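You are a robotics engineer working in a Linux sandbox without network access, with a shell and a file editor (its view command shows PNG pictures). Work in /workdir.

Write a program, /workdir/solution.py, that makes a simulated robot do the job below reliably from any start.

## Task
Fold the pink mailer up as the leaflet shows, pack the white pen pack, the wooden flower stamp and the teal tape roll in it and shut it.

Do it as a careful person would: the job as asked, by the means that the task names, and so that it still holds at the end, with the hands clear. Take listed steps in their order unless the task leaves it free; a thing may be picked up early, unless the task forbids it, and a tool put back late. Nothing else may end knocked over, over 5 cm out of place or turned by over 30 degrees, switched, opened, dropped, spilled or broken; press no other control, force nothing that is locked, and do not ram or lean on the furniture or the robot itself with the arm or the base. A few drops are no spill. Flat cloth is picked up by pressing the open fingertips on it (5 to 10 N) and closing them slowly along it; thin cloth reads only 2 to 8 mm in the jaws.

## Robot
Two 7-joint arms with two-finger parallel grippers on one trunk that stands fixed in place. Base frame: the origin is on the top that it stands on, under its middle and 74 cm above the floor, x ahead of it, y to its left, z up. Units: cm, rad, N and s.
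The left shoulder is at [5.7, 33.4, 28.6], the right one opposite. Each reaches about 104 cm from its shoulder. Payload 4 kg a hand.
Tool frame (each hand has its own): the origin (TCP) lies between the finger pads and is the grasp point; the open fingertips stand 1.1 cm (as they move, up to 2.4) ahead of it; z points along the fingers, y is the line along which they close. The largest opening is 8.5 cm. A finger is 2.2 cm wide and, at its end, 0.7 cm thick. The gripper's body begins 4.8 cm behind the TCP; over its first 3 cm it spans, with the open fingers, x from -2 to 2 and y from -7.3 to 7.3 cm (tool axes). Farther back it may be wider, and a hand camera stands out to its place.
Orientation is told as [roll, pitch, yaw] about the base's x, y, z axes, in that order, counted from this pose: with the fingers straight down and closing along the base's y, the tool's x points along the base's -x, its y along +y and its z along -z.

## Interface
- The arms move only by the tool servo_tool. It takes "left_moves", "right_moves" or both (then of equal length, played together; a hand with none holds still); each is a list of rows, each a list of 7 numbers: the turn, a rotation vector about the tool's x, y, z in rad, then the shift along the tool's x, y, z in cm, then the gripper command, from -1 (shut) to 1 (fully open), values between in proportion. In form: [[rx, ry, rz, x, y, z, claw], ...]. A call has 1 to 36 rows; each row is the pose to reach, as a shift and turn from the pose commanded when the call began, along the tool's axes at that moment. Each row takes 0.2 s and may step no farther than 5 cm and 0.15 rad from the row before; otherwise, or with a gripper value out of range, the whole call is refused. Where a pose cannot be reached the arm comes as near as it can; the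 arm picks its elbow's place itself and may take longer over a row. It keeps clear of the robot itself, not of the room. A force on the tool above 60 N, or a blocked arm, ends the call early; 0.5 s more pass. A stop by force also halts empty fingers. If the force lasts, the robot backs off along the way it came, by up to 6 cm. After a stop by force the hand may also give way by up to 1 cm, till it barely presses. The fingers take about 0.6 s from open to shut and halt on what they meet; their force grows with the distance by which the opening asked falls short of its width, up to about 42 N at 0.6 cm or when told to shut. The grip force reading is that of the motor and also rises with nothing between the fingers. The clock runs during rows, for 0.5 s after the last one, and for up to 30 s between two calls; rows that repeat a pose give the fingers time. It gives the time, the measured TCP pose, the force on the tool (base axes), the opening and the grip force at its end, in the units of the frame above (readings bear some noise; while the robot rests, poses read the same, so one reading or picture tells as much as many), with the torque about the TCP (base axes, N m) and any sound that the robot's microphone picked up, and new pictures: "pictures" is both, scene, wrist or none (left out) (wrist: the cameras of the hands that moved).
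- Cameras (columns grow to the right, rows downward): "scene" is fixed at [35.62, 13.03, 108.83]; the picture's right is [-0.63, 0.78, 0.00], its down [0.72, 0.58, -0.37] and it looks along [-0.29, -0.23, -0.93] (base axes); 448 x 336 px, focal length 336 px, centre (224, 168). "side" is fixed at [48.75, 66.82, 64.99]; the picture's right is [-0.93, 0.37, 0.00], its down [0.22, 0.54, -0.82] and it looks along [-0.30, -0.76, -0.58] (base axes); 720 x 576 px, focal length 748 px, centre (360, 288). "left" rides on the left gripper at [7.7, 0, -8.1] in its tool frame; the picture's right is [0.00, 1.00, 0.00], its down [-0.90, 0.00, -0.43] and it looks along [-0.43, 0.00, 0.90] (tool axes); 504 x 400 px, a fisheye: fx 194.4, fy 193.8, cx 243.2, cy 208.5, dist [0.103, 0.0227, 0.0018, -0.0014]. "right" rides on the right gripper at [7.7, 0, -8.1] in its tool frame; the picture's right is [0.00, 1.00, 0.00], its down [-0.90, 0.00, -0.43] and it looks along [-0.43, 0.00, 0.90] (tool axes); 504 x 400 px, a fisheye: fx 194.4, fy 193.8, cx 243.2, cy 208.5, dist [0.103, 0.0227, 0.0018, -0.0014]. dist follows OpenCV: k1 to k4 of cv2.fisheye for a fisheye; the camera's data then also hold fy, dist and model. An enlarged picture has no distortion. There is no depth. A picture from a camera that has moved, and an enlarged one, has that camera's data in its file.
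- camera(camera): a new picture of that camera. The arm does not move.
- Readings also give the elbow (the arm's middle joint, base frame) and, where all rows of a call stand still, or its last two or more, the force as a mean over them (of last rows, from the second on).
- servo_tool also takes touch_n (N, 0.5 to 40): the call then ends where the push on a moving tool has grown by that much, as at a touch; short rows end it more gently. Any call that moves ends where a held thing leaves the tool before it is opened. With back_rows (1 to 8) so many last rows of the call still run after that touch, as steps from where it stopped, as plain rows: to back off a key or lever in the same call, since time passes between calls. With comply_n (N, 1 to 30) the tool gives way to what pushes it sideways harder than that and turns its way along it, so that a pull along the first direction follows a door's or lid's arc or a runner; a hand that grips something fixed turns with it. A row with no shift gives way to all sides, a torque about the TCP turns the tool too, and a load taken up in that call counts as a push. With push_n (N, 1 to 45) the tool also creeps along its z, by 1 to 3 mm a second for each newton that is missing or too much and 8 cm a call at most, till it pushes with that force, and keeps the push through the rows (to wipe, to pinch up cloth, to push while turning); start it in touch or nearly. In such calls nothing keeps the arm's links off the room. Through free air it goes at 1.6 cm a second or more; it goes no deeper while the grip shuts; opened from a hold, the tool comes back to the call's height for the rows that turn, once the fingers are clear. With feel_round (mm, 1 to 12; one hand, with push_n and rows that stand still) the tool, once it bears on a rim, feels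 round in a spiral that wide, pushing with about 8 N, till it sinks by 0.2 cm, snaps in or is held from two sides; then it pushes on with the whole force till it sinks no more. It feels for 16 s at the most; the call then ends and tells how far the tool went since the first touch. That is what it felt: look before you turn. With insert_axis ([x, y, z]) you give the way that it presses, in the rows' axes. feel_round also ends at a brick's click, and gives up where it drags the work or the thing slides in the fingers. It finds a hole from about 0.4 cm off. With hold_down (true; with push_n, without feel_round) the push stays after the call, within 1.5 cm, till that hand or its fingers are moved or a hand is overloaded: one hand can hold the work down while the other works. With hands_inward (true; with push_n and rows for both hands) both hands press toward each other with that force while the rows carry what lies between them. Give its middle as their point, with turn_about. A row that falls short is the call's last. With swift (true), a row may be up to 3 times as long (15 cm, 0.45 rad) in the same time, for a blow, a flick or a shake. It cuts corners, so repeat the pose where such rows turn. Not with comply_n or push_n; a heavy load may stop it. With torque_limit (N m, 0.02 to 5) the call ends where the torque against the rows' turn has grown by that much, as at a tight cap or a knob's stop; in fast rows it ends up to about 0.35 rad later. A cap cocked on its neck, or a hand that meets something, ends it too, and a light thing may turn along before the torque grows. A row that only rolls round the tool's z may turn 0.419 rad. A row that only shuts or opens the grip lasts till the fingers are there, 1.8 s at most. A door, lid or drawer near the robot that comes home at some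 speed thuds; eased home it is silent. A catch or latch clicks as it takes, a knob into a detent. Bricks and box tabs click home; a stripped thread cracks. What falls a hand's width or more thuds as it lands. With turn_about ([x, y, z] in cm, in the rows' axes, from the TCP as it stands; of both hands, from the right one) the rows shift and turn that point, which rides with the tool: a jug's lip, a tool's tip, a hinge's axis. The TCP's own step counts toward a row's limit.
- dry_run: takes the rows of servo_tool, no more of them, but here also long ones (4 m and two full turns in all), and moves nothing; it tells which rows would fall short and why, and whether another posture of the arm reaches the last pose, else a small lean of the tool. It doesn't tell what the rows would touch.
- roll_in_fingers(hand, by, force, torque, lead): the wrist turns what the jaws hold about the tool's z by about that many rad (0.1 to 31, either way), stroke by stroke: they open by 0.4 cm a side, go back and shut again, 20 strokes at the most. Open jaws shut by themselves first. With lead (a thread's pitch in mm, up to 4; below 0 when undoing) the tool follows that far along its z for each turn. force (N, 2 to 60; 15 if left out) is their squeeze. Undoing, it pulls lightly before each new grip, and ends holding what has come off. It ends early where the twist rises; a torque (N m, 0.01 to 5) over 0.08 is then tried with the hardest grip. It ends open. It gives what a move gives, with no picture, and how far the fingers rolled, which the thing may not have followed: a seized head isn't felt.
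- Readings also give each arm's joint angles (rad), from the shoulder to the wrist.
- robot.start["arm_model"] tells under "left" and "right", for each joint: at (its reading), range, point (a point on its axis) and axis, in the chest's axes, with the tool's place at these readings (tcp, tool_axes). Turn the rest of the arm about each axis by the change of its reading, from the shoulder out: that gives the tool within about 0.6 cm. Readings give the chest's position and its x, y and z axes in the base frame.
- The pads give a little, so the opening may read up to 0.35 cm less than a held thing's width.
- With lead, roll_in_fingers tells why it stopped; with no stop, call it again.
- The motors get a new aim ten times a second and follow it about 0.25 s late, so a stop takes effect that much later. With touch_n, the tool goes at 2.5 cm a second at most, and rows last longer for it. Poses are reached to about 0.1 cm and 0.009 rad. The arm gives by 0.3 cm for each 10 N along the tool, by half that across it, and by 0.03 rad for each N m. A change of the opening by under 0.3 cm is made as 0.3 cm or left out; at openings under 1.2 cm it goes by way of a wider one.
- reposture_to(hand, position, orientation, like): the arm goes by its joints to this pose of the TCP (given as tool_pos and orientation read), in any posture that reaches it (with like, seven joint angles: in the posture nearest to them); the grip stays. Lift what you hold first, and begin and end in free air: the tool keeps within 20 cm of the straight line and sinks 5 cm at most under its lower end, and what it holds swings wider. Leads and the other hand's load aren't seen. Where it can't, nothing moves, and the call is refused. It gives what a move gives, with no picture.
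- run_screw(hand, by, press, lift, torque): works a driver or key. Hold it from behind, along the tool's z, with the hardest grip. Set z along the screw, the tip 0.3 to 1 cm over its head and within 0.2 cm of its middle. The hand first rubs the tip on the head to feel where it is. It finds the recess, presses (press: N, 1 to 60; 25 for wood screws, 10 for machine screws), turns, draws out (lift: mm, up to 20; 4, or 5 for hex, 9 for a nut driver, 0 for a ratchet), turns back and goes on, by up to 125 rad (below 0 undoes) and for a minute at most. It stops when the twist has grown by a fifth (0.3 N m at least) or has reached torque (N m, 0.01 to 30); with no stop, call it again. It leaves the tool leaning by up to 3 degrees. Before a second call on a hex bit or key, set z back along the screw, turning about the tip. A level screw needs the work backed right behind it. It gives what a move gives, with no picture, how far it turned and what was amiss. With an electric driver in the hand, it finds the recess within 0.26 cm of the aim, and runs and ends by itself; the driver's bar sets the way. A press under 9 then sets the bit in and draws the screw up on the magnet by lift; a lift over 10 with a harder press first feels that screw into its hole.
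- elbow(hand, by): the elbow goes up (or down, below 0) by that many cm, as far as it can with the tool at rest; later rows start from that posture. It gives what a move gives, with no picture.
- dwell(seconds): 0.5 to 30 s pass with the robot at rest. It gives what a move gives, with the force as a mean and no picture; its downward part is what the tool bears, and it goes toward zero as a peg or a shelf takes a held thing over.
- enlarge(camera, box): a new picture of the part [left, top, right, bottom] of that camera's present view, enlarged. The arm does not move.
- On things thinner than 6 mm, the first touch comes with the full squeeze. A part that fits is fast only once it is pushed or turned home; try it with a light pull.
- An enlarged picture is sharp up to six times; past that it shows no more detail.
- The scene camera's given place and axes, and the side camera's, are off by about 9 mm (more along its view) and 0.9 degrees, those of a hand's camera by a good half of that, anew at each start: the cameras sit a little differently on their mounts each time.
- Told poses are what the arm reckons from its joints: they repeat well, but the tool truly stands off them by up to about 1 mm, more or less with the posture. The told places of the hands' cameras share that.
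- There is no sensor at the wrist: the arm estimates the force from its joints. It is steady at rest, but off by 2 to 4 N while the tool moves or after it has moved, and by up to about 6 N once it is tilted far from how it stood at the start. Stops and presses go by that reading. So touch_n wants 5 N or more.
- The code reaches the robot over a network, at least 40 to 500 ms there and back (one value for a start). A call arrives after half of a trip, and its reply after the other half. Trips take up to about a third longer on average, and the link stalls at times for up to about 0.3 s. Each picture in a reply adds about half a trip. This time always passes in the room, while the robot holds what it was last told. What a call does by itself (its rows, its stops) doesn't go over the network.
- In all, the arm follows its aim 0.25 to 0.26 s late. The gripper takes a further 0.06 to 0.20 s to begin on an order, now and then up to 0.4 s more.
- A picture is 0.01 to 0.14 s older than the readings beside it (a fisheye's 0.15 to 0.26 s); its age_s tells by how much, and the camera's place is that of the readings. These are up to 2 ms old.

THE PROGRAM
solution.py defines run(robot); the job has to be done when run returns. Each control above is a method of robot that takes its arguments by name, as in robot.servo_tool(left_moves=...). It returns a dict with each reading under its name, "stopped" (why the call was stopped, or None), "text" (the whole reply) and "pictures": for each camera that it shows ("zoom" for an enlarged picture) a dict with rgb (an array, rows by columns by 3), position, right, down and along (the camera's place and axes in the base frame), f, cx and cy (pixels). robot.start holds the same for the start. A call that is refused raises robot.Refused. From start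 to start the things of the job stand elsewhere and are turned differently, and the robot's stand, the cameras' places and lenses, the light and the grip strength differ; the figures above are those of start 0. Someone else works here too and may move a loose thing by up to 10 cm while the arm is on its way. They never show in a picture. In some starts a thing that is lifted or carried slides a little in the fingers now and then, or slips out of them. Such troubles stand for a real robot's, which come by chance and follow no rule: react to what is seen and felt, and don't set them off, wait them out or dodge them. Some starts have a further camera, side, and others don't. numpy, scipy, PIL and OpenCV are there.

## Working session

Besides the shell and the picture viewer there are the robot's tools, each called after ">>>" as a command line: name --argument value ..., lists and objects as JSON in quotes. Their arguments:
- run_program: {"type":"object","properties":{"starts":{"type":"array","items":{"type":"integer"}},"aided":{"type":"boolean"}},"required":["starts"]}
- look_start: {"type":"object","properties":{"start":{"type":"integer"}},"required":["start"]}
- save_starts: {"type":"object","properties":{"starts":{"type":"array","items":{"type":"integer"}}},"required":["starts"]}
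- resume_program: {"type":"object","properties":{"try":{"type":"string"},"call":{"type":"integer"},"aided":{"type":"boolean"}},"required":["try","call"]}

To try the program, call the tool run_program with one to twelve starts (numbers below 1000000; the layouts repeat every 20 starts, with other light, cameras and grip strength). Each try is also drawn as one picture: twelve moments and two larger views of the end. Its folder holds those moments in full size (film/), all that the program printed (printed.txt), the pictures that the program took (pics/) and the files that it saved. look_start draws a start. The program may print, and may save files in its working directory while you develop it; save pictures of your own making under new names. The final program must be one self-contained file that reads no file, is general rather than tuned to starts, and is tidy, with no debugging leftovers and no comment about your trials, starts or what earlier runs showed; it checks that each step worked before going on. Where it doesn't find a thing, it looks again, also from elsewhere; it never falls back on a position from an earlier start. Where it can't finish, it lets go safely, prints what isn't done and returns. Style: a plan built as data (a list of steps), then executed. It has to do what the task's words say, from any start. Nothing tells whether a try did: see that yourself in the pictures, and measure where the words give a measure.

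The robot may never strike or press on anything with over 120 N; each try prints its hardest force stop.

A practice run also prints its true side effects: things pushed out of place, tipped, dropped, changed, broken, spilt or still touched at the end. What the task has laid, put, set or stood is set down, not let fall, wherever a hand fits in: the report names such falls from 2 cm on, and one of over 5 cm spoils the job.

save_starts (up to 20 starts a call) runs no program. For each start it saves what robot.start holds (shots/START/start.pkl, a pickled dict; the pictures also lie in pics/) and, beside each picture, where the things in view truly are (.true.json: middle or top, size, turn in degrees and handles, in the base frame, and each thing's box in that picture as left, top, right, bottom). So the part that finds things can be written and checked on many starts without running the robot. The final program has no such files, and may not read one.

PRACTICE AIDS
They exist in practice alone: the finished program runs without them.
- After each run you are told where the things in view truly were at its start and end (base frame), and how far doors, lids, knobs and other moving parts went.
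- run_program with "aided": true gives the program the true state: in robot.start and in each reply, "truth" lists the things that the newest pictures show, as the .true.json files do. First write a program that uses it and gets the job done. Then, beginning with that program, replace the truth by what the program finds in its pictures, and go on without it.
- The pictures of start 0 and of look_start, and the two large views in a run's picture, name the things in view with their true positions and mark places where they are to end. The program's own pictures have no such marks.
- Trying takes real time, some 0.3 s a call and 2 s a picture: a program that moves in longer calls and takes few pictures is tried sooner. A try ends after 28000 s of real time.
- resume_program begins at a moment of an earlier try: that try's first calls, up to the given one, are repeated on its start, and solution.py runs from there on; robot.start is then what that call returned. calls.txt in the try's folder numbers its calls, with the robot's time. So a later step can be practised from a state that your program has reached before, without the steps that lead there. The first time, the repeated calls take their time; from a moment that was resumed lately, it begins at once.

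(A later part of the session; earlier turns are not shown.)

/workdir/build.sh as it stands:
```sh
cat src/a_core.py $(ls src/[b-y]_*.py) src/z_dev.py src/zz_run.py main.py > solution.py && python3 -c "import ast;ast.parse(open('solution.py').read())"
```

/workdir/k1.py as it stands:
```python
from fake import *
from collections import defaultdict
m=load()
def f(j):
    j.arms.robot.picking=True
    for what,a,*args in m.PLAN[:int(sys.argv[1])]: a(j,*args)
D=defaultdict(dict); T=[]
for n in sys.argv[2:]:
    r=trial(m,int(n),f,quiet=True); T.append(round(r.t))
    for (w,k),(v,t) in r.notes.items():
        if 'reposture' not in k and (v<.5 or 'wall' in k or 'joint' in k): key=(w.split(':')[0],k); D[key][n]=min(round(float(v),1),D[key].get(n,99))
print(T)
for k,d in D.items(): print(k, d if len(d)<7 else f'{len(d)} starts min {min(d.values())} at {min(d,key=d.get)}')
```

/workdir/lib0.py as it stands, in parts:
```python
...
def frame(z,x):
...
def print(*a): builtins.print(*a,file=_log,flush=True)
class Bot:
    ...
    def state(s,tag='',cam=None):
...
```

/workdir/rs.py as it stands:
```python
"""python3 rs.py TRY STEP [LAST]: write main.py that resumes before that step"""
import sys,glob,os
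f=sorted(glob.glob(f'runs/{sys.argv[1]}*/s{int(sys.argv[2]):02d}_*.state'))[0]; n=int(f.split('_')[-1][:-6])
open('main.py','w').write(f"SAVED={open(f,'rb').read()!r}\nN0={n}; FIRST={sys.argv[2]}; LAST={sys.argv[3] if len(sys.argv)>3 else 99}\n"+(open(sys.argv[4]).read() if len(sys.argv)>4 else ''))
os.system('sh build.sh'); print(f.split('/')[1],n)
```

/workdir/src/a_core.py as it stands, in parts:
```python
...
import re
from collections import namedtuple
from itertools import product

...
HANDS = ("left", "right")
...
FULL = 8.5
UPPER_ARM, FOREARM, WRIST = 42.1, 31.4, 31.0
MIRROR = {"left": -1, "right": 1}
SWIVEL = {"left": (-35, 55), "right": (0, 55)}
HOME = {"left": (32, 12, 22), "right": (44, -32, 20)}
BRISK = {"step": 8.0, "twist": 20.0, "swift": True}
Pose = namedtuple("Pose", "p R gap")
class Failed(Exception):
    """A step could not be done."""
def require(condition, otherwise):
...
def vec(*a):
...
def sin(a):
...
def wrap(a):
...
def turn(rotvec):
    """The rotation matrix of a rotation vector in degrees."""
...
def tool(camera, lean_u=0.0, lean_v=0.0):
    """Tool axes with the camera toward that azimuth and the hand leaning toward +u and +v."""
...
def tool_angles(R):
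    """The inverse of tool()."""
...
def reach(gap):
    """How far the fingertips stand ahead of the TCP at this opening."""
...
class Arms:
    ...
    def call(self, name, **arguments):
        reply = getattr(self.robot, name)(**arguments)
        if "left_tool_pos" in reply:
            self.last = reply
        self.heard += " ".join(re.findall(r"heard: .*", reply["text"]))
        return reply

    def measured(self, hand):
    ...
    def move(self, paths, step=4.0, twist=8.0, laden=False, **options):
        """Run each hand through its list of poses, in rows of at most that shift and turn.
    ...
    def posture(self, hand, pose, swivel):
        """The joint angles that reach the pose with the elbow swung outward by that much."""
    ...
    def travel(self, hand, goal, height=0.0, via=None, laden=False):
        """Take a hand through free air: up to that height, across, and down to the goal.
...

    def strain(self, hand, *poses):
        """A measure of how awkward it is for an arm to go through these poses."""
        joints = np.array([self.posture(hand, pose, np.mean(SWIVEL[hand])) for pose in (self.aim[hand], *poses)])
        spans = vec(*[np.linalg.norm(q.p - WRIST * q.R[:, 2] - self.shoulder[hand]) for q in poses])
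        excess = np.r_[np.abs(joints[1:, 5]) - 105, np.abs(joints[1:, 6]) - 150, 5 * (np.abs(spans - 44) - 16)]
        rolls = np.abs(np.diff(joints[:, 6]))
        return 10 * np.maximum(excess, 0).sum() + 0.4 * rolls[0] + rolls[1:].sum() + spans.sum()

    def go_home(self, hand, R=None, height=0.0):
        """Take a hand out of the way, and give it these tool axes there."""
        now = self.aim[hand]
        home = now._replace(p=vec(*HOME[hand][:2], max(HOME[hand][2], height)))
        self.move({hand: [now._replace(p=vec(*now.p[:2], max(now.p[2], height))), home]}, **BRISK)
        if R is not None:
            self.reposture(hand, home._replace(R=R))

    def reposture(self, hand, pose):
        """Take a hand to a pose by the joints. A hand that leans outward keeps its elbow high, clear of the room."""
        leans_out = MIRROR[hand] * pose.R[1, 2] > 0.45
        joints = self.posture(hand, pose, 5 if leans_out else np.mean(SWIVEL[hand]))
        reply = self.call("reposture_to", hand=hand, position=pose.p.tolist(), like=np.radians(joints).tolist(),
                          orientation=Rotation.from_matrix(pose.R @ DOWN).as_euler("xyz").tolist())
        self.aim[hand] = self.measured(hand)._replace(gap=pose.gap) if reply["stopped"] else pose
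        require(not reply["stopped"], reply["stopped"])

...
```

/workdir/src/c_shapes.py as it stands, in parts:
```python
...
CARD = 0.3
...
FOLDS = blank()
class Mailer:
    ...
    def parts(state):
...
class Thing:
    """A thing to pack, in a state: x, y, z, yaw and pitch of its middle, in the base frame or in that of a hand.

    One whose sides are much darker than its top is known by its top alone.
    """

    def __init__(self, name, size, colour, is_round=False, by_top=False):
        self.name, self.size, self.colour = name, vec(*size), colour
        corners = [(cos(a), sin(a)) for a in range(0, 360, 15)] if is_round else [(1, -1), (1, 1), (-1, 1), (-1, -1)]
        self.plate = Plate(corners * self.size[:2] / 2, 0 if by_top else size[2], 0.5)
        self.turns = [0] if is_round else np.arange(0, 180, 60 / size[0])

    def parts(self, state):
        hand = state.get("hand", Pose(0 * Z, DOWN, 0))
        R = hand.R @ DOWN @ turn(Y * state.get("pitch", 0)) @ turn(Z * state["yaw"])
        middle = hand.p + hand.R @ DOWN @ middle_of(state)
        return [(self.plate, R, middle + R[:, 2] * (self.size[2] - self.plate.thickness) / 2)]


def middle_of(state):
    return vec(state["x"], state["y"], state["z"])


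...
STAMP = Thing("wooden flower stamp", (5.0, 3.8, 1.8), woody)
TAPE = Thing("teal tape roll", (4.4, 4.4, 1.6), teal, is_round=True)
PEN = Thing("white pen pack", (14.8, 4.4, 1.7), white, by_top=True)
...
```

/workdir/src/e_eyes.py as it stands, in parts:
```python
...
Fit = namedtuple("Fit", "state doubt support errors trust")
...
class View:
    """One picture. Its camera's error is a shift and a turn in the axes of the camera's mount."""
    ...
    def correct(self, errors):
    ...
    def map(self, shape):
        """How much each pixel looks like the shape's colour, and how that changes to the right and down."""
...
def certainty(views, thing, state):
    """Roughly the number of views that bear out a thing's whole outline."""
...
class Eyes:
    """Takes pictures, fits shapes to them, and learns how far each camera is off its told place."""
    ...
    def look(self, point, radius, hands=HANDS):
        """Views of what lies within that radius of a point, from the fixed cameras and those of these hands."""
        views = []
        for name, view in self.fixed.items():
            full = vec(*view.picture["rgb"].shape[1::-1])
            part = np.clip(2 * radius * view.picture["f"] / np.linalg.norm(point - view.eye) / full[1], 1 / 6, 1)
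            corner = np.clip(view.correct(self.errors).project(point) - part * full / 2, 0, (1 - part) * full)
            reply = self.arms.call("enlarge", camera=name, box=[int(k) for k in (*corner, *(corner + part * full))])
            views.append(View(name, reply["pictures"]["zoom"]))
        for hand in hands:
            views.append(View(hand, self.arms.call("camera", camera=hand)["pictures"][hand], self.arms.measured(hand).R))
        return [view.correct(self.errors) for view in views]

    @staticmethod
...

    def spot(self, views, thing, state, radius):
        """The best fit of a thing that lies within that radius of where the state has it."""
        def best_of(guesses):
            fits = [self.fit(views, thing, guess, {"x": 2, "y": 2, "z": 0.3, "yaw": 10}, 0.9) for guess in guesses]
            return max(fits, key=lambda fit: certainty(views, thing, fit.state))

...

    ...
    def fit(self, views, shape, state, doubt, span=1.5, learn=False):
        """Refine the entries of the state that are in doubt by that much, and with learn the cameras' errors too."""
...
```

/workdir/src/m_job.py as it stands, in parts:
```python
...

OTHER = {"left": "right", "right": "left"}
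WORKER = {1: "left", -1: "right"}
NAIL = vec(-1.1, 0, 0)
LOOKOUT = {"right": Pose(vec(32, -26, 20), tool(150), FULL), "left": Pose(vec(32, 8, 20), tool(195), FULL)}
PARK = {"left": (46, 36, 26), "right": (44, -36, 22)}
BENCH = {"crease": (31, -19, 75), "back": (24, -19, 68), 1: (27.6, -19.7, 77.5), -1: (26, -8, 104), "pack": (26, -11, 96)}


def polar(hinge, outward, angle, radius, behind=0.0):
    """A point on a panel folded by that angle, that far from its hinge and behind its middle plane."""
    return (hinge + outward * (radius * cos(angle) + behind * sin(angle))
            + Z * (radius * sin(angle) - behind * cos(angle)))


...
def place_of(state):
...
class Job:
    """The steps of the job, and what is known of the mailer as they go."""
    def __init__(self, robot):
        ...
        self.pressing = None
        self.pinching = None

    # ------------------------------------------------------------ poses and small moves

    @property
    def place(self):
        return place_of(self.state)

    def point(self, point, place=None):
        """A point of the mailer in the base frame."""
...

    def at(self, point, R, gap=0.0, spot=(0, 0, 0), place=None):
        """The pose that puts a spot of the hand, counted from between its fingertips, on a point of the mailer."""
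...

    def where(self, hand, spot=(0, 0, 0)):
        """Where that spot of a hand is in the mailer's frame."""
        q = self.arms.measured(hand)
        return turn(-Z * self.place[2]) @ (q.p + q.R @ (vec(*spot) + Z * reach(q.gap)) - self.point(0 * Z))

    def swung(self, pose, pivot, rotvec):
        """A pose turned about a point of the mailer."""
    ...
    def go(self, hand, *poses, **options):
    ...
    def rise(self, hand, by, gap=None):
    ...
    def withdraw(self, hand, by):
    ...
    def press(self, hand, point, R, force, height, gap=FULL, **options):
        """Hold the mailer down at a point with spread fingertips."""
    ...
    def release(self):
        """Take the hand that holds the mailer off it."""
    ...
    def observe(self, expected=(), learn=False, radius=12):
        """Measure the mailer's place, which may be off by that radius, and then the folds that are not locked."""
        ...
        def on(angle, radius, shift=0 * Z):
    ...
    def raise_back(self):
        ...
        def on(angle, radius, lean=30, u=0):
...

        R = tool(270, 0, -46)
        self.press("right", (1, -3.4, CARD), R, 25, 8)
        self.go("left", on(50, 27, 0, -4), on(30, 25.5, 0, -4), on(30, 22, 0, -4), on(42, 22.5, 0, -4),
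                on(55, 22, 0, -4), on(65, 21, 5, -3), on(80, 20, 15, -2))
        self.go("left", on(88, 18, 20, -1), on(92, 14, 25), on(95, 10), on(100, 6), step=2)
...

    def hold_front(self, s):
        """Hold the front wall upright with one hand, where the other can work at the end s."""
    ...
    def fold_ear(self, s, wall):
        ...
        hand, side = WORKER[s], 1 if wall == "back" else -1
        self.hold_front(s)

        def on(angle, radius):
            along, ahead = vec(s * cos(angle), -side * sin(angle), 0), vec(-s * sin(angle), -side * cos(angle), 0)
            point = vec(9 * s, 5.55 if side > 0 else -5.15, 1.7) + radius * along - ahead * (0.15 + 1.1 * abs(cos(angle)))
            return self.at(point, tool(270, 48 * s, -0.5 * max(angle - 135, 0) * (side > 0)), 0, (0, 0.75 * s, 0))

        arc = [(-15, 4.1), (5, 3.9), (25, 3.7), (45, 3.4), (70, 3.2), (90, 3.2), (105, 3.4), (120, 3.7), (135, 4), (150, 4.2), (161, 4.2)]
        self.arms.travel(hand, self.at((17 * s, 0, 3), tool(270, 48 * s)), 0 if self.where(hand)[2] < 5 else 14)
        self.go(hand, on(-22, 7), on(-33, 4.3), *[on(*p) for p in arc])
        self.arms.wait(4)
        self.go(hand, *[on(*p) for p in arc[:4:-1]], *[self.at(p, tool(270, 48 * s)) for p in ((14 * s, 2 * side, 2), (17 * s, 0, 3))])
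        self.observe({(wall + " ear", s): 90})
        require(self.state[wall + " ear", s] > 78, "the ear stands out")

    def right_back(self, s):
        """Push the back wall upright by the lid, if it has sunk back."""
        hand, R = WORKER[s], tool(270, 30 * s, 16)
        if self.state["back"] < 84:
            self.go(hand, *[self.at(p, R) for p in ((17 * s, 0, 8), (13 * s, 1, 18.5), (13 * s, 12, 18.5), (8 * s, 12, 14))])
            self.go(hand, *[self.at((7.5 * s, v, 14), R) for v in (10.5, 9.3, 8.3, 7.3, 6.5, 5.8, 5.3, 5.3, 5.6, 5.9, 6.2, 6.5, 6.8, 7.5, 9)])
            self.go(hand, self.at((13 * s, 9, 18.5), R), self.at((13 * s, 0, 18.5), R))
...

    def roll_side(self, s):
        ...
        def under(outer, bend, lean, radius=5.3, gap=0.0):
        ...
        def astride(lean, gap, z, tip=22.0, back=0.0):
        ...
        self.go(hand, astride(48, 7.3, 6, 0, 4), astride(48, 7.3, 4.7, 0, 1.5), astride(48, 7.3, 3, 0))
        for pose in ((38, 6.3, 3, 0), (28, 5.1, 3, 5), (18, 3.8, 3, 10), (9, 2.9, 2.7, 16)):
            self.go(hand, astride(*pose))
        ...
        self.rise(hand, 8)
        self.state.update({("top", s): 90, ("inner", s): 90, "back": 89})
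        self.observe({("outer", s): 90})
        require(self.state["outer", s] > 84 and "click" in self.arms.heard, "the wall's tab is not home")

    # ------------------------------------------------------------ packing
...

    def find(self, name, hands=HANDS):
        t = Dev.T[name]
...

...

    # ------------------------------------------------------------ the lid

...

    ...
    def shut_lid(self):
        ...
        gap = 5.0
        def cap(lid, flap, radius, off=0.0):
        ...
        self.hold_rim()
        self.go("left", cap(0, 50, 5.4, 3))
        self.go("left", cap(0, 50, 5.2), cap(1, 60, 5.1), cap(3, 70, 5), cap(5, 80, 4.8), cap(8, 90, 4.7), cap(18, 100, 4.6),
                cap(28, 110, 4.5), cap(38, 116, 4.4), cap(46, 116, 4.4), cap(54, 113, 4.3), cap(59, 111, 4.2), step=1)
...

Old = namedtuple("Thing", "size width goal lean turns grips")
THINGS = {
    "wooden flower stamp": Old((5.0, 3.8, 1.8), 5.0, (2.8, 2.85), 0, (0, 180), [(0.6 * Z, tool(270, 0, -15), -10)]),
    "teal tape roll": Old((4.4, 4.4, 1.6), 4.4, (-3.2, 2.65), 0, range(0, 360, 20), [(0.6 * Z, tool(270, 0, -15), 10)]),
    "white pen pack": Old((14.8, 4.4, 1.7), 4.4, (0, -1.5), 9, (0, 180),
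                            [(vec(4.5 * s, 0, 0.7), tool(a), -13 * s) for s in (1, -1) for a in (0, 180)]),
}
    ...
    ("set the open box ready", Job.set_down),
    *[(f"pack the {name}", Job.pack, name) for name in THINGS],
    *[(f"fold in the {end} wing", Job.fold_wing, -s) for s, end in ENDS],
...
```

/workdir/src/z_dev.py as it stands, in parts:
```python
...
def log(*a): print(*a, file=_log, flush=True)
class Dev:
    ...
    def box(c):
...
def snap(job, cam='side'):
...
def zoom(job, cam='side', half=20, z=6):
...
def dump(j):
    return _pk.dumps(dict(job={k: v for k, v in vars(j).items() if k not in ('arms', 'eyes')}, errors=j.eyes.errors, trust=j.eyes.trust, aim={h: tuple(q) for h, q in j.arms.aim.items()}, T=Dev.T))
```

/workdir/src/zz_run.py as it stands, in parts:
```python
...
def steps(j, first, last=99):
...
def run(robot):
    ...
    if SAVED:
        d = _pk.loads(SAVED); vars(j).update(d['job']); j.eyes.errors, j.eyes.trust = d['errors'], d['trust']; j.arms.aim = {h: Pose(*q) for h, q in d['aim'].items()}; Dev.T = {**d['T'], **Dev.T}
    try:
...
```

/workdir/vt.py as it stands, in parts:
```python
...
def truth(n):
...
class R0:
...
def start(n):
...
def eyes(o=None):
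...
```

```bash
cd /workdir && grep -h -e EVENT -e RETRY runs/05[67]*/log.txt | cut -c1-170; python3 - <<'E'
from vt import *
from collections import Counter
C=Counter()
for d in glob.glob('shots/*'):
    for k in truth(int(d[6:])):
        if not k.startswith('pink mailer '): C[k]+=1
print(C)
print(np.degrees(R0(7).start['arm_model']['right']['range']).round())
for n in range(20):
    T=truth(n); print(n,*[f"{k.split()[-2][:3]}({T[k]['centre'][0]:.0f},{T[k]['centre'][1]:.0f},{(T[k]['yaw']+90)%180:.0f})" for k in ('white pen pack','wooden flower stamp','teal tape roll','yellow t-shirt') if k in T], T.get('yellow t-shirt',{}).get('size'))
E
```

```text
EVENT #43 order slid [-0.32 -0.02 -0.93] tilt 0
EVENT #51 tape moved [-2.6  0.   0. ] to z 1.7 yaw -2 tilt 0 hand 9 off
EVENT #52 tape moved [-1.2  0.   0. ] to z 1.7 yaw 0 tilt 0 hand 9 off
EVENT #61 flower moved [ 0.8 -0.9  0. ] to z 1.8 yaw 2 tilt 0 hand 5 off
EVENT #62 flower moved [ 0.5 -0.5  0. ] to z 1.8 yaw -6 tilt 0 hand 5 off
EVENT #62 tape moved [ 0.4 -0.6  0. ] to z 1.7 yaw -2 tilt 0 hand 3 off
EVENT #63 flower moved [-0.3  0.4  0. ] to z 1.8 yaw -2 tilt 0 hand 7 off
EVENT #63 tape moved [-0.5  0.3  0. ] to z 1.7 yaw -1 tilt 0 hand 6 off
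EVENT #91 order slid [-0.06 -0.11 -0.91] tilt 0
EVENT #45 order slid [-0.28 -0.06 -0.95] tilt 0
RETRY out of reach time_s: 99.3|left_tool_pos: [45.93, 35.99, 25.93]|left_orientation: [0.002, -0.258, -2.585]|left_wrist_force: [0.1, -1.4, -0.8]|left_ft_torque: [-0.04,
EVENT #91 order slid [-0.04  0.05 -0.88] tilt 0
EVENT #38 flower slid [0.07 0.03 0.45] tilt 1
EVENT #90 pen slid [0.01 0.04 0.27] tilt 2
EVENT #91 order slid [ 0.06  0.   -0.88] tilt 0
EVENT #35 flower moved [-3.  -0.1  0. ] to z 1.8 yaw -2 tilt 0 hand 4 off
EVENT #64 flower slid [-0.23  0.02 -0.96] tilt 0
EVENT #85 order slid [ 0.06 -0.03 -0.97] tilt 0
EVENT #43 order slid [-0.25  0.02 -0.9 ] tilt 0
RETRY out of reach time_s: 80.4|left_tool_pos: [45.99, 35.97, 26.0]|left_orientation: [-0.002, -0.263, -2.707]|left_wrist_force: [-0.3, 1.5, 0.0]|left_ft_torque: [-0.18, 
EVENT #35 flower moved [-3.5 -2.5  0.4] to z 2.2 yaw 14 tilt 14 hand 5 off
EVENT #36 flower moved [1.1 2.5 0.1] to z 2.3 yaw 1 tilt 17 hand 3 off
EVENT #37 flower moved [-0.2  0.1 -0.5] to z 1.8 yaw 0 tilt 0 hand 7 off
EVENT #44 flower moved [-0.1 -0.3 -0.4] to z 1.8 yaw -4 tilt 0 hand 4 off
EVENT #64 flower slid [-0.19 -0.01 -0.75] tilt 0
EVENT #85 order slid [-0.03 -0.01 -0.98] tilt 0
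Counter({'pink mailer': 40, 'white pen pack': 40, 'wooden flower stamp': 40, 'teal tape roll': 40, 'order board': 33, 'yellow t-shirt': 11})
[[-175.  175.]
 [-126.  126.]
 [-175.  175.]
 [   2.  145.]
 [-175.  175.]
 [-117.  117.]
 [-175.  175.]]
0 pen(5,20,2) flo(18,18,92) tap(26,22,2) None
1 pen(8,16,172) flo(20,12,82) tap(28,15,172) NoneTraceback (most recent call last):
  File "<stdin>", line 10, in <module>
KeyError: 'yaw'
```

```bash
cd /workdir && cp -r src v/src_bak2 && python3 - <<'E'
def sub(s,a,b):
    assert s.count(a)==1,(a,s.count(a)); return s.replace(a,b)
def cut(s,a,b,new):
    i=s.index(a); j=s.index(b,i); return s[:i]+new+s[j:]
s=open('src/a_core.py').read()
s=sub(s,"from collections import namedtuple\n","from collections import Counter, namedtuple\nfrom contextlib import suppress\n")
s=sub(s,"""        reply = getattr(self.robot, name)(**arguments)
""","""        try:
            reply = getattr(self.robot, name)(**arguments)
        except self.robot.Refused as why:
            raise Failed(f"{name} was refused: {why}") from why
""")
s=cut(s,"    def strain(","    def reposture(",'''    def strain(self, hand, *poses):
        """A measure of how awkward it is for an arm to go from its home through these poses."""
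        poses = (poses[0]._replace(p=vec(*HOME[hand])), *poses)
        joints = np.array([self.posture(hand, pose, np.mean(SWIVEL[hand])) for pose in poses])
        spans = vec(*[np.linalg.norm(q.p - WRIST * q.R[:, 2] - self.shoulder[hand]) for q in poses[1:]])
        excess = np.r_[np.abs(joints[:, 5]) - 105, np.abs(joints[:, 6]) - 145, 5 * (np.abs(spans - 46) - 18)]
        return 10 * np.maximum(excess, 0).sum() + np.abs(np.diff(joints[:, 6])).sum() + spans.sum()

    def go_home(self, hand, R=None, height=0.0):
        """Take a hand out of the way, leaning less as it goes, and give it these tool axes there."""
        now = self.aim[hand]
        camera, *lean = tool_angles(now.R)
        home = Pose(vec(*HOME[hand][:2], max(HOME[hand][2], height)), tool(camera, *np.clip(lean, -20, 20)), now.gap)
        self.move({hand: [now._replace(p=vec(*now.p[:2], max(now.p[2], height))), home]}, **BRISK)
        if R is not None:
            self.reposture(hand, home._replace(R=R))

''')
open('src/a_core.py','w').write(s)

s=open('src/c_shapes.py').read()
s=sub(s,"x, y, z, yaw and pitch of its middle, in the base frame or in that of a hand.","x, y and z of the middle of its underside, its yaw and its pitch.")
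s=cut(s,'        hand = state.get("hand"','def middle_of','''        R = turn(Z * state["yaw"]) @ turn(Y * state.get("pitch", 0))
        return [(self.plate, R, foot_of(state) + R[:, 2] * (self.size[2] - self.plate.thickness / 2))]


''')
s=s.replace("middle_of","foot_of")
s+='''

def outline(shape, state):
    """All outline points of a shape in the base frame."""
    return np.concatenate([plate.edge @ R.T + t for plate, R, t in shape.parts(state)])
'''
open('src/c_shapes.py','w').write(s)

s=open('src/e_eyes.py').read()
s=sub(s,"""        for hand in hands:
            views.append(View(hand, self.arms.call("camera", camera=hand)["pictures"][hand], self.arms.measured(hand).R))
        return [view.correct(self.errors) for view in views]
""","""        return [*views, *map(self.glance, hands)]

    def glance(self, hand):
        picture = self.arms.call("camera", camera=hand)["pictures"][hand]
        return View(hand, picture, self.arms.measured(hand).R).correct(self.errors)
""")
s=sub(s,'views.append(View(name, reply["pictures"]["zoom"]))','views.append(View(name, reply["pictures"]["zoom"]).correct(self.errors))')
s=sub(s,"def spot(self, views, thing, state, radius):","def spot(self, views, thing, state, radius, rise=0.15):")
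s=sub(s,'"""The best fit of a thing that lies within that radius of where the state has it."""','"""The state of a thing that lies within that radius, and about that rise, of where this state has it."""')
s=sub(s,'"z": 0.3, "yaw": 10}','"z": rise, "yaw": 10}')
open('src/e_eyes.py','w').write(s)

s=open('src/m_job.py').read()
s=sub(s,'PARK = {"left": (46, 36, 26), "right": (44, -36, 22)}\n','''ROUND = [Pose(vec(x, y, z), tool(camera), FULL) for x, y, z, camera in ((42, 18, 22, -25), (30, 14, 16, -10), (50, 8, 18, -60), (42, -8, 24, 0))]
PARK = Pose(vec(46, 38, 26), tool(0), FULL)
''')
s=sub(s,'''

def polar(''','''
Grasp = namedtuple("Grasp", "hand flip along camera lean tilt")
Berth = namedtuple("Berth", "u v width lean grasps")
BERTHS = {
    STAMP: Berth(2.8, 2.9, 5.0, 0, [Grasp(*g, 0, 270, -15, -10) for g in product(HANDS, (0, 180))]),
    TAPE: Berth(-3.2, 2.65, 4.4, 0, [Grasp(*g, 0, 270, -15, 10) for g in product(HANDS, range(0, 360, 15))]),
    PEN: Berth(0, -1.6, 4.4, 9, [Grasp(*g, 4.5 * s, camera, 0, -13 * s) for *g, s, camera in product(HANDS, (0, 180), (1, -1), (0, 180))]),
}


def polar(''')
s=sub(s,"""        self.pinching = None

    # ----""","""        self.pinching = None
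        self.carrying = None
        self.unpacked = list(BERTHS)
        self.tried = Counter()

    # ----""")
s=sub(s,"""    def where(self, hand, spot=(0, 0, 0)):
        \"\"\"Where that spot of a hand is in the mailer's frame.\"\"\"
        q = self.arms.measured(hand)
        return turn(-Z * self.place[2]) @ (q.p + q.R @ (vec(*spot) + Z * reach(q.gap)) - self.point(0 * Z))
""","""    def local(self, point):
        \"\"\"A point of the base frame in the mailer's frame.\"\"\"
        return turn(-Z * self.place[2]) @ (point - self.point(0 * Z))

    def where(self, hand, spot=(0, 0, 0)):
        \"\"\"Where that spot of a hand is in the mailer's frame.\"\"\"
        q = self.arms.measured(hand)
        return self.local(q.p + q.R @ (vec(*spot) + Z * reach(q.gap)))
""")
s=sub(s,'''        self.press("right", (1, -3.4, CARD), R, 25, 8)
        self.go("left", on(50, 27, 0, -4), on(30, 25.5, 0, -4),''','''        self.press("right", (1, -3.4, CARD), R, 25, 8)
        self.arms.travel("left", on(50, 27, 0, -4), 0 if self.where("left")[1] > 20 else 29)
        self.go("left", on(30, 25.5, 0, -4),''')
s=sub(s,'''        if self.state["back"] < 84:
            self.go(hand, *[self.at(p, R) for p in ((17 * s, 0, 8), (13 * s, 1, 18.5), (13 * s, 12, 18.5), (8 * s, 12, 14))])
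''','''        if self.state["back"] < 84.5:
            self.hold_front(s)
            self.arms.travel(hand, self.at((17 * s, 0, 14), R))
            self.go(hand, *[self.at(p, R) for p in ((13 * s, 1, 18.5), (13 * s, 12, 18.5), (8 * s, 12, 14))])
''')
s=cut(s,"""        self.hold_front(s)
        level = self.arms.aim[holder]""","""        for pose in ((38, 6.3""",'''        self.hold_front(s)
        self.arms.heard, creased = "", self.state.get(("outer", s), 0) > 30
        if creased:
            self.right_back(s)
            self.arms.travel(hand, astride(48, 7.3, 4, 0, 9), 14)
        else:
            lift = [self.swung(self.arms.aim[holder], (-13 * s, 0, 0), -Y * s * a) for a in (0, 0.5, 2, 4.5, 7, 8.5, 9)]
            self.arms.travel(hand, under(10, 0, 40, 10))
            self.go(holder, *lift[1:], laden=True)
            self.go(hand, under(12, 0, 40))
            self.go(holder, *lift[-2::-1], laden=True)
            self.observe({("outer", s): 12})
            require(self.state["outer", s] > 5, "the finger is not under the wall")
            self.go(hand, under(25, 15, 42), under(45, 28, 45), *[under(60, 42, 48, gap=g) for g in (0, 2, 4, 6, 7.3, 7.3)])
            self.go(hand, astride(48, 7.3, 6, 0, 4))
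        self.go(hand, astride(48, 7.3, 4.7, 0, 1.5), astride(48, 7.3, 3, 0))
''')
s=sub(s,'''        self.state.update({("top", s): 90, ("inner", s): 90, "back": 89})
        self.observe({("outer", s): 90})
        require(self.state["outer", s] > 84 and "click" in self.arms.heard, "the wall's tab is not home")
''','''        self.lock(("top", s), ("inner", s))
        self.observe({("outer", s): 90})
        require(self.state["outer", s] > 84 and ("click" in self.arms.heard or creased), "the wall's tab is not home")
        self.lock("front", "back", ("outer", s), ("front ear", s), ("back ear", s))

    def lock(self, *folds):
        """Take these folds to be square from now on."""
        self.locked.update(folds)
        self.state.update(dict.fromkeys(folds, 89.5))
''')
s=cut(s,"    def find(self, name","    # ------------------------------------------------------------ the lid",'''    def seek(self, thing):
        """Look over the table, from one place after another, till the thing is found. Gives the states of all unpacked things."""
        start, glances = {"x": 30, "y": 8, "z": 0.8, "yaw": 0}, []
        for pose in ROUND:
            self.arms.travel("left", pose, 16)
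            views = glances + self.eyes.look(foot_of(start), 34)
            states = {each: self.eyes.spot(views, each, start, 38) for each in self.unpacked}
            if certainty(views, thing, states[thing]) > 0.8:
                return states
            glances += views[-2:]
        raise Failed(f"the {thing.name} is not to be seen")

    def track(self, hand, thing, state, rise=0.15):
        """Measure a thing anew, with a hand near it. Gives how far it has moved, and the hand's view."""
        views = self.eyes.look(foot_of(state), 16, [hand])
        new = self.eyes.spot(views, thing, state, 12, rise)
        require(certainty(views, thing, new) > 0.35, f"the {thing.name} is not where it was")
        new["yaw"] = state["yaw"] + wrap(2 * (new["yaw"] - state["yaw"])) / 2 * (len(thing.turns) > 1)
        moved = np.abs(outline(thing, new) - outline(thing, state))[:, :2].max()
        state.update(new)
        return moved, views[-1]

    def taking(self, state, grasp, z, gap):
        """The pose of a grasp at a thing, with the fingertips at that height."""
        return self.at((grasp.along, 0, z), tool(grasp.camera, 0, grasp.lean), gap, place=place_of(state) + Z * grasp.flip)

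    def laying(self, thing, grasp, hold, v, z, lean=0.0, gap=None):
        """The pose that has a thing, held at that point of it, that high over its berth.

        The thing is tilted a little, so that the hand clears the walls and the things already packed.
        """
        berth, T = BERTHS[thing], turn(Y * grasp.tilt)
        foot = vec(berth.u, v, CARD + z + thing.size[0] / 2 * abs(sin(grasp.tilt)))
        pose = self.at(foot + T @ hold, turn(X * lean) @ T @ tool(grasp.camera, 0, grasp.lean), berth.width)
        return pose._replace(gap=gap or berth.width - SQUEEZE)

    def choose(self, thing, states):
        """The grasp that is easiest on the arm, clear of the other things and the mailer, and has not failed yet."""
        obstacles = np.concatenate([outline(Mailer, self.state), *[outline(*each) for each in states.items() if each[0] is not thing]])

        def cost(grasp):
            pose = self.taking(states[thing], grasp, 1.3, BERTHS[thing].width + 2)
            cost = self.arms.strain(grasp.hand, pose, self.laying(thing, grasp, grasp.along * X, 0, 0)) + 50 * self.tried[thing, grasp]
            for *spot, radius in BULK:
                offset = obstacles - pose.p - pose.R @ spot
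                cost += 100 * (radius - np.hypot(*offset[offset[:, 2] > -radius].T[:2]).min(initial=radius))
            return cost

        return min(BERTHS[thing].grasps, key=cost)

    def porch(self, point):
        """A point by way of which a hand gets from that point to the mailer's front, clear of the upright lid."""
        back = turn(Z * self.place[2]) @ Y
        return point - back * max(0, 3 + self.local(point)[1])

    def gripped(self, hand, thing):
        return abs(self.arms.measured(hand).gap - BERTHS[thing].width) < 0.4

    def pack(self, thing):
        """Find a thing, take it and lay it in the box."""
        states = self.seek(thing)
        if (np.abs(self.local(foot_of(states[thing]))[:2]) > (8.5, 5)).any():
            grasp = self.choose(thing, states)
            self.tried[thing, grasp] += 1
            if grasp.hand == "right":
                self.arms.reposture("left", PARK)
            self.lay(thing, states[thing], grasp, self.pick(thing, states[thing], grasp))
            self.arms.go_home(grasp.hand)
        self.unpacked.remove(thing)

    def pick(self, thing, state, grasp):
        """Close in on a thing by stages, anew wherever it is seen to have moved, and grip it. Gives the hand's view of it."""
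        hand, width = grasp.hand, BERTHS[thing].width
        above = self.taking(state, grasp, 7.5, FULL)
        self.arms.go_home(hand, above.R)
        self.arms.travel(hand, above, 15, self.porch(above.p))
        for _ in range(4):
            self.track(hand, thing, state)
            self.arms.travel(hand, self.taking(state, grasp, 3.9, width + 2))
            if self.track(hand, thing, state)[0] < 0.7:
                self.go(hand, self.taking(state, grasp, 3.3, width + 2))
                self.go(hand, self.taking(state, grasp, 0.2, width + 2), touch_n=7, step=0.3)
                ground = self.where(hand)[2] - 1.1 * abs(sin(grasp.lean))
                if ground < 1.4:
                    state["z"] = ground
                    grip = self.taking(state, grasp, ground + 0.5, width)
                    self.go(hand, grip._replace(gap=width + 2))
                    self.go(hand, grip._replace(gap=width - SQUEEZE))
                    moved, view = self.track(hand, thing, state, 0.03)
                    if moved < 0.8 and self.gripped(hand, thing):
                        return view
                    self.rise(hand, 0, width + 2)
            self.rise(hand, 7.5 - self.where(hand)[2])
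        raise Failed(f"the {thing.name} is not in the fingers")

    def lay(self, thing, state, grasp, view):
        """Carry the gripped thing over the box, see how it has slid in the fingers, and set it down in its berth."""
        hand, berth, grip = grasp.hand, BERTHS[thing], self.arms.aim[grasp.hand]
        axes, closing = turn(Z * (state["yaw"] + grasp.flip)), grip.R[:, 1]

        def over(*place):
            return self.laying(thing, grasp, (hold - closing * (hold @ closing)) @ axes, *place)

        hold, self.carrying = self.point(self.where(hand)) - foot_of(state), (hand, thing, grip)
        self.go(hand, grip._replace(p=grip.p + 3 * Z), step=1, laden=True)
        self.observe()
        self.arms.travel(hand, over(-1, 9, berth.lean), 14, self.porch(grip.p), laden=True)
        self.observe()
        now = View(hand, {**view.picture, "rgb": self.eyes.glance(hand).picture["rgb"]}, view.mount)
        before, after = (self.eyes.fit([v], thing, state, {"x": 1, "y": 1, "z": 1, "pitch": 5}, 0.9).state for v in (view, now))
        hold = hold + foot_of(before) - foot_of(after)
        Dev.held_log(thing, hand, hold, grip, before, after)
        entry = max(berth.v - 0.5, -0.6)
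        self.go(hand, over(entry, 7, berth.lean), over(entry, 3.6, berth.lean), over(berth.v, 2.4), laden=True)
        require(self.gripped(hand, thing), f"the {thing.name} has slipped out")
        self.go(hand, over(berth.v, -0.4), touch_n=6, step=0.3, laden=True)
        gap, self.carrying = berth.width + 0.6, None
        self.rise(hand, 0, gap)
        q = self.arms.aim[hand]
        way_out = [over(v, z, berth.lean, gap) for v, z in ((max(berth.v - 1, -0.6), 4), (-1, 9), (-3, 10))]
        self.go(hand, q._replace(p=q.p - 2.5 * q.R[:, 2]), *way_out)
        self.observe()
        state.update(zip(("x", "y", "z", "yaw"), (*self.point((berth.u, berth.v, CARD)), self.state["yaw"])))
        with suppress(Failed):
            self.track(hand, thing, state)
        Dev.in_box(thing, state)

''')
s=sub(s,'NAIL = vec(-1.1, 0, 0)\n','NAIL = vec(-1.1, 0, 0)\nSQUEEZE = 0.8\nBULK = ((0, 3.6, 1.7, 1.8), (0, -3.6, 1.7, 1.8), (0, 6, -6, 2.5), (0, -6, -6, 2.5), (8.2, 0, -10, 4))\n')
s=sub(s,'''        self.go("left", cap(0, 50, 5.4, 3))
''','''        self.arms.travel("left", cap(0, 50, 5.4, 3), 27)
''')
s=cut(s,"\n\nOld = namedtuple","ENDS = ",'''
    # ------------------------------------------------------------ mishaps

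    def attempt(self, action, *arguments):
        """Do a step. Where it fails, free the hands, look at the mailer from their homes, and try again."""
        for count in range(1, TRIES + 1):
            try:
                if count > 1:
                    self.let_go(keep_hold=count < TRIES)
                    self.observe({name: self.state[name] for name in FOLDS if name in self.state}, radius=8 * count)
                return action(self, *arguments)
            except Failed as why:
                if count == TRIES:
                    raise
                print(f"Trying again: {why}")

    def let_go(self, keep_hold=False):
        """Put back what is carried and take the hands home. One that holds the front wall upright may stay."""
        if self.carrying:
            hand, thing, grip = self.carrying
            if self.gripped(hand, thing):
                self.arms.travel(hand, grip._replace(p=grip.p + 2.5 * Z), 14, self.porch(grip.p), laden=True)
                self.go(hand, grip, touch_n=6, step=0.3)
            self.carrying = None
        holder = self.pressing or self.pinching
        for hand in sorted(HANDS, key=lambda hand: hand == holder):
            gap = self.arms.measured(hand).gap
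            if keep_hold and hand == self.pinching and self.state["front"] > 84 and 0.12 < gap < 0.7:
                continue
            with suppress(Failed):
                if hand == holder:
                    self.release()
                elif gap > self.arms.aim[hand].gap + 0.12:
                    self.rise(hand, 0, min(gap + 2, FULL))
                if np.linalg.norm(self.arms.aim[hand].p[:2] - HOME[hand][:2]) > 3:
                    self.withdraw(hand, 5)
                self.arms.go_home(hand, None, 28 if self.where(hand)[1] > 4 else 16)
            if self.arms.aim[hand].p[2] > 12:
                self.arms.reposture(hand, Pose(vec(*HOME[hand]), tool(-20 * MIRROR[hand]), self.arms.aim[hand].gap))


''')
s=sub(s,'*[(f"pack the {name}", Job.pack, name) for name in THINGS],','*[(f"pack the {thing.name}", Job.pack, thing) for thing in BERTHS],')
s=sub(s,'OTHER = {"left"','TRIES = 4\nOTHER = {"left"')
open('src/m_job.py','w').write(s)

s=open('src/z_dev.py').read()
s+='''
def print(*a, **k):
    import builtins
    if 'file' in k: builtins.print(*a, **k)
    else: log('RETRY', *a, '|', ' '.join(l for l in Dev.job.arms.last['text'].split('\\n') if not l.startswith(('left_', 'right_', 'time_s', 'chest')))[:150])
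def _err(thing, s):
    t = Dev.T.get(thing.name)
    if t is None: return f'at {foot_of(s)} {s["yaw"]:.0f}'
    d = foot_of(s) - t['centre'] + Z * thing.size[2] / 2
    return f"err({d[0]:.1f},{d[1]:.1f},{d[2]:.1f},{0 if thing is TAPE else (s['yaw'] - t['yaw']) % 180 - 90:.0f})" + ('' if thing.name in Dev.seen else ' stale')
_spot = Eyes.spot
def _dev_spot(self, views, thing, state, radius, *a):
    s = _spot(self, views, thing, state, radius, *a); Dev.record('item' if radius < 20 else 'look', thing.name, dict(state), *a)
    log(f'  spot#{Dev.n} {thing.name.split()[-2]} r{radius} c={certainty(views, thing, s):.1f}', _err(thing, s)); return s
Eyes.spot = _dev_spot
def _held_log(thing, hand, hold, grip, before, after):
    j = Dev.job; t = Dev.T.get(thing.name); q = j.arms.measured(hand); s = f'  held {hand} slid {(foot_of(after) - foot_of(before)) @ grip.R} pitch {after["pitch"] - before["pitch"]:.0f}'
    if t: s += f" err {(hold - Z * thing.size[2] / 2) @ grip.R - (j.point(j.where(hand)) - t['centre']) @ q.R}"
    log(s)
def _in_box(thing, state):
    j = Dev.job; s = f'  INBOX {thing.name.split()[-2]} seen {j.local(foot_of(state))}'
    if 'pink mailer' in Dev.T:
        b = Dev.box()
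        for th in BERTHS:
            t = Dev.T[th.name]; p = turn(-Z * b[2]) @ (t['centre'] - vec(*b[:2], th.size[2] / 2))
            if abs(p[0]) < 10 and (th is thing or thing is PEN): s += f" {th.name.split()[-2]}{p} a{(t['yaw'] - b[2]) % 180 - 90:.0f} t{t['tilt']}"
    log(s)
Dev.held_log, Dev.in_box = _held_log, _in_box
'''
open('src/z_dev.py','w').write(s)

s=open('fake.py').read()
s=sub(s,"    fn(j)\n","""    def true(th): t = r.truth[th.name]; return dict(x=t['centre'][0] + shift[0], y=t['centre'][1] + shift[1], z=.9, yaw=t.get('yaw', 0) + 90)
    def seek(th): j.arms.travel('left', m.ROUND[0], 16); return {t: true(t) for t in j.unpacked}
    class V: picture = dict(rgb=0, position=(0, 0, 0), right=m.X, down=m.Y, along=m.Z); mount = np.eye(3)
    def track(hand, th, st, *a): st['z'] = .9; return 0, V
    j.seek = seek; j.track = track; j.gripped = lambda *a: True; j.eyes.glance = lambda h: V; j.eyes.fit = lambda v, t, s, *a: m.Fit(s, 0, 0, 0, 0)
    m.Dev.held_log = m.Dev.in_box = lambda *a: None
    fn(j); r.job = j
""").replace("place=None):","place=None, shift=(0, 0)):")
open('fake.py','w').write(s)
E
sh build.sh && echo "print([''.join(g.hand[0] for t,g in x) for x in G])" >> k1.py && sed -i 's/T=\[\]/T=[]; G=[]/; s/T.append(round(r.t))/T.append(round(r.t)); G.append(r.job.tried)/' k1.py && time python3 k1.py 30 $(seq 0 19)
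```

```text
Traceback (most recent call last):
  File "/workdir/k1.py", line 9, in <module>
    r=trial(m,int(n),f,quiet=True); T.append(round(r.t)); G.append(r.job.tried)
  File "/workdir/fake.py", line 98, in trial
    r = Fake(n); m.Dev.upd(r.start); j = m.Job(r); m.Dev.job = j; j.state.update(zip(('x', 'y', 'yaw'), m.Dev.box() if place is None else place))
                 ~~~~~~~~~^^^^^^^^^
  File "/workdir/solution.py", line 1217, in upd
    c.fresh = {th['name']: th for th in t}; c.watch(r); c.T.update(c.fresh); c.seen.update(c.fresh)
                                            ~~~~~~~^^^
  File "/workdir/solution.py", line 1234, in watch
    if np.linalg.norm(d) > .5 and not (c.job.pinching and np.linalg.norm(p[:2] - c.T['pink mailer']['centre'][:2]) < 12): log(f'EVENT #{c.n} {short} {"moved" if was is None else "let go"} {d} to z {p[2]:.1f} yaw {wrap(t["yaw"] - c.T[k]["yaw"]):.0f} tilt {t["tilt"]} hand {far:.0f} off')
                                                                                                                                                                                                                                                               ~^^^^^^^^
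KeyError: 'tilt'

real	0m12.410s
user	0m11.460s
sys	0m0.134s
```

```bash
cd /workdir && sed -i 's/r = Fake(n); m.Dev.upd(r.start)/r = Fake(n); m.Dev.T = {}; m.Dev.upd(r.start)/' fake.py && time python3 k1.py 30 $(seq 0 19)
```

```text
[634, 607, 579, 613, 620, 619, 607, 619, 634, 608, 619, 620, 582, 619, 608, 579, 620, 608, 562, 619]
('pry_front', 'L.camera~R.knuckle') 20 starts min 0.1 at 0
('crease_back', 'L.body~R.knuckle') 20 starts min 0.3 at 0
('hold_front', 'R joint6') 18 starts min 4.9 at 1
('pry_front', 'L.camera~R.body') 9 starts min 0.4 at 2
('pry_front', 'R joint4') {'3': 0.2}
['rlr', 'llr', 'lll', 'rlr', 'llr', 'llr', 'llr', 'llr', 'rlr', 'llr', 'llr', 'llr', 'lll', 'llr', 'llr', 'lll', 'llr', 'llr', 'lll', 'llr']
real	1m25.204s
user	1m13.831s
sys	0m0.269s
```

```bash
cd /workdir && cat > e6.py <<'E'
def main(j):
    for s in (1,-1): j.lock("front","back",("outer",s),("top",s),("inner",s),("front ear",s),("back ear",s))
    steps(j,FIRST,LAST); zoom(j,'scene',14); snap(j,'right')
E
python3 - <<'E'
s=open('/workdir/src/z_dev.py').read()
s=s.replace("if k not in ('arms', 'eyes')}","if k not in ('arms', 'eyes', 'unpacked', 'tried', 'carrying')}, left=len(j.unpacked)")
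open('/workdir/src/z_dev.py','w').write(s)
s=open('/workdir/src/zz_run.py').read()
s=s.replace("vars(j).update(d['job']);","vars(j).update(d['job']); j.unpacked = j.unpacked[3 - d.get('left', 3):];")
open('/workdir/src/zz_run.py','w').write(s)
E
python3 rs.py 054_start9 14 17 e6.py
```

```text
054_start9 215
```

>>> resume_program --try "054_start9" --call 215 --aided true

```text
start 9: the program ran to its end; ended at 436 s after 151 calls; force stops 0; side effects: none; picture: runs/058_start9/film.png
truly, at the start (base frame, cm): pink mailer middle [21.4, -21.3, 0.2], turned 118.0 degrees; white pen pack middle [7.5, 17.0, 1.8], turned 87.0 degrees; pink mailer inside top [21.1, -21.5, 0.3], turned 118.0 degrees; wooden flower stamp middle [20.2, 14.2, 1.8], turned 177.0 degrees; teal tape roll middle [28.1, 17.3, 1.7], turned 87.0 degrees; pink mailer left front ear middle [34.3, -27.2, 0.2], turned to -0.0 degrees (shut 90.0, open 0.0); pink mailer front wall middle [29.2, -17.2, 0.2], turned to -0.0 degrees (shut 90.0, open 0.0); pink mailer left wall top middle [29.3, -36.3, 0.2], turned to 0.0 degrees (shut 90.0, open 0.0); pink mailer left outer wall middle [27.5, -32.8, 0.2], turned to -0.0 degrees (shut 90.0, open 0.0); pink mailer left inner wall middle [31.2, -39.7, 0.2], turned to 0.0 degrees (shut 90.0, open 0.0); pink mailer right front ear middle [23.8, -7.3, 0.2], turned to -0.0 degrees (shut 90.0, open 0.0); order board middle [15.5, 16.5, 0.5], turned 87.0 degrees; pink mailer left back ear middle [19.0, -35.3, 0.2], turned to 0.0 degrees (shut 90.0, open 0.0); pink mailer right wall top middle [13.5, -6.2, 0.2], turned to 0.0 degrees (shut 90.0, open 0.0); pink mailer right outer wall middle [15.4, -9.8, 0.2], turned to -0.0 degrees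 (shut 90.0, open 0.0); pink mailer right inner wall middle [11.7, -2.8, 0.2], turned to 0.0 degrees (shut 90.0, open 0.0)
truly, at the end (base frame, cm): pink mailer middle [26.4, -10.9, 0.2], turned 97.0 degrees; white pen pack middle [28.3, -10.8, 1.2], turned 2.0 degrees; pink mailer inside top [26.0, -11.0, 0.3], turned 97.0 degrees; wooden flower stamp middle [22.9, -7.9, 1.2], turned -173.0 degrees; teal tape roll middle [24.0, -14.5, 1.1], turned 68.0 degrees; pink mailer left wall top middle [27.5, -19.9, 7.5], turned to 84.8 degrees (shut 90.0, open 0.0); pink mailer left front ear middle [30.3, -19.5, 3.7], turned to 89.5 degrees (shut 90.0, open 0.0); pink mailer left lid wing middle [22.1, -22.4, 12.3], turned to 0.1 degrees (shut 90.0, open 0.0); pink mailer left outer wall middle [27.5, -20.2, 3.8], turned to 89.6 degrees (shut 90.0, open 0.0); pink mailer left inner wall middle [27.4, -19.5, 4.0], turned to 94.6 degrees (shut 90.0, open 0.0); pink mailer front wall middle [31.5, -10.3, 3.8], turned to 89.5 degrees (shut 90.0, open 0.0); pink mailer tuck flap middle [20.3, -11.7, 20.7], turned to -0.2 degrees (shut 90.0, open 0.0); pink mailer lid middle [20.8, -11.6, 12.4], turned to -2.9 degrees (shut 90.0, open 0.0); pink mailer back wall middle [21.2, -11.6, 3.8], turned to 89.1 degrees (shut 90.0, open 0.0); pink mailer right wall top middle [25.3, -2.0, 7.5], turned to 83.2 degrees (shut 90.0, open 0.0); pink mailer right front ear middle [28.2, -1.6, 3.7], turned to 89.5 degrees (shut 90.0, open 0.0)
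truly, parts that move: pink mailer left front ear turns from 90 (shut) to 0 (open) degrees: -0 at the start, -0.1 to 158.7 on the way, 89.5 at the end; pink mailer front wall turns from 90 (shut) to 0 (open) degrees: -0 at the start, -6.6 to 90.5 on the way, 89.5 at the end; pink mailer left wall top turns from 90 (shut) to 0 (open) degrees: 0 at the start, 0 to 99.3 on the way, 84.8 at the end; pink mailer left outer wall turns from 90 (shut) to 0 (open) degrees: -0 at the start, -0 to 90.4 on the way, 89.6 at the end; pink mailer left inner wall turns from 90 (shut) to 0 (open) degrees: 0 at the start, 0 to 108.4 on the way, 94.6 at the end; pink mailer right front ear turns from 90 (shut) to 0 (open) degrees: -0 at the start, -0 to 160.4 on the way, 89.5 at the end; pink mailer left back ear turns from 90 (shut) to 0 (open) degrees: 0 at the start, -33.5 to 160 on the way, 89.5 at the end; pink mailer right wall top turns from 90 (shut) to 0 (open) degrees: 0 at the start, 0 to 95.6 on the way, 83.2 at the end
```

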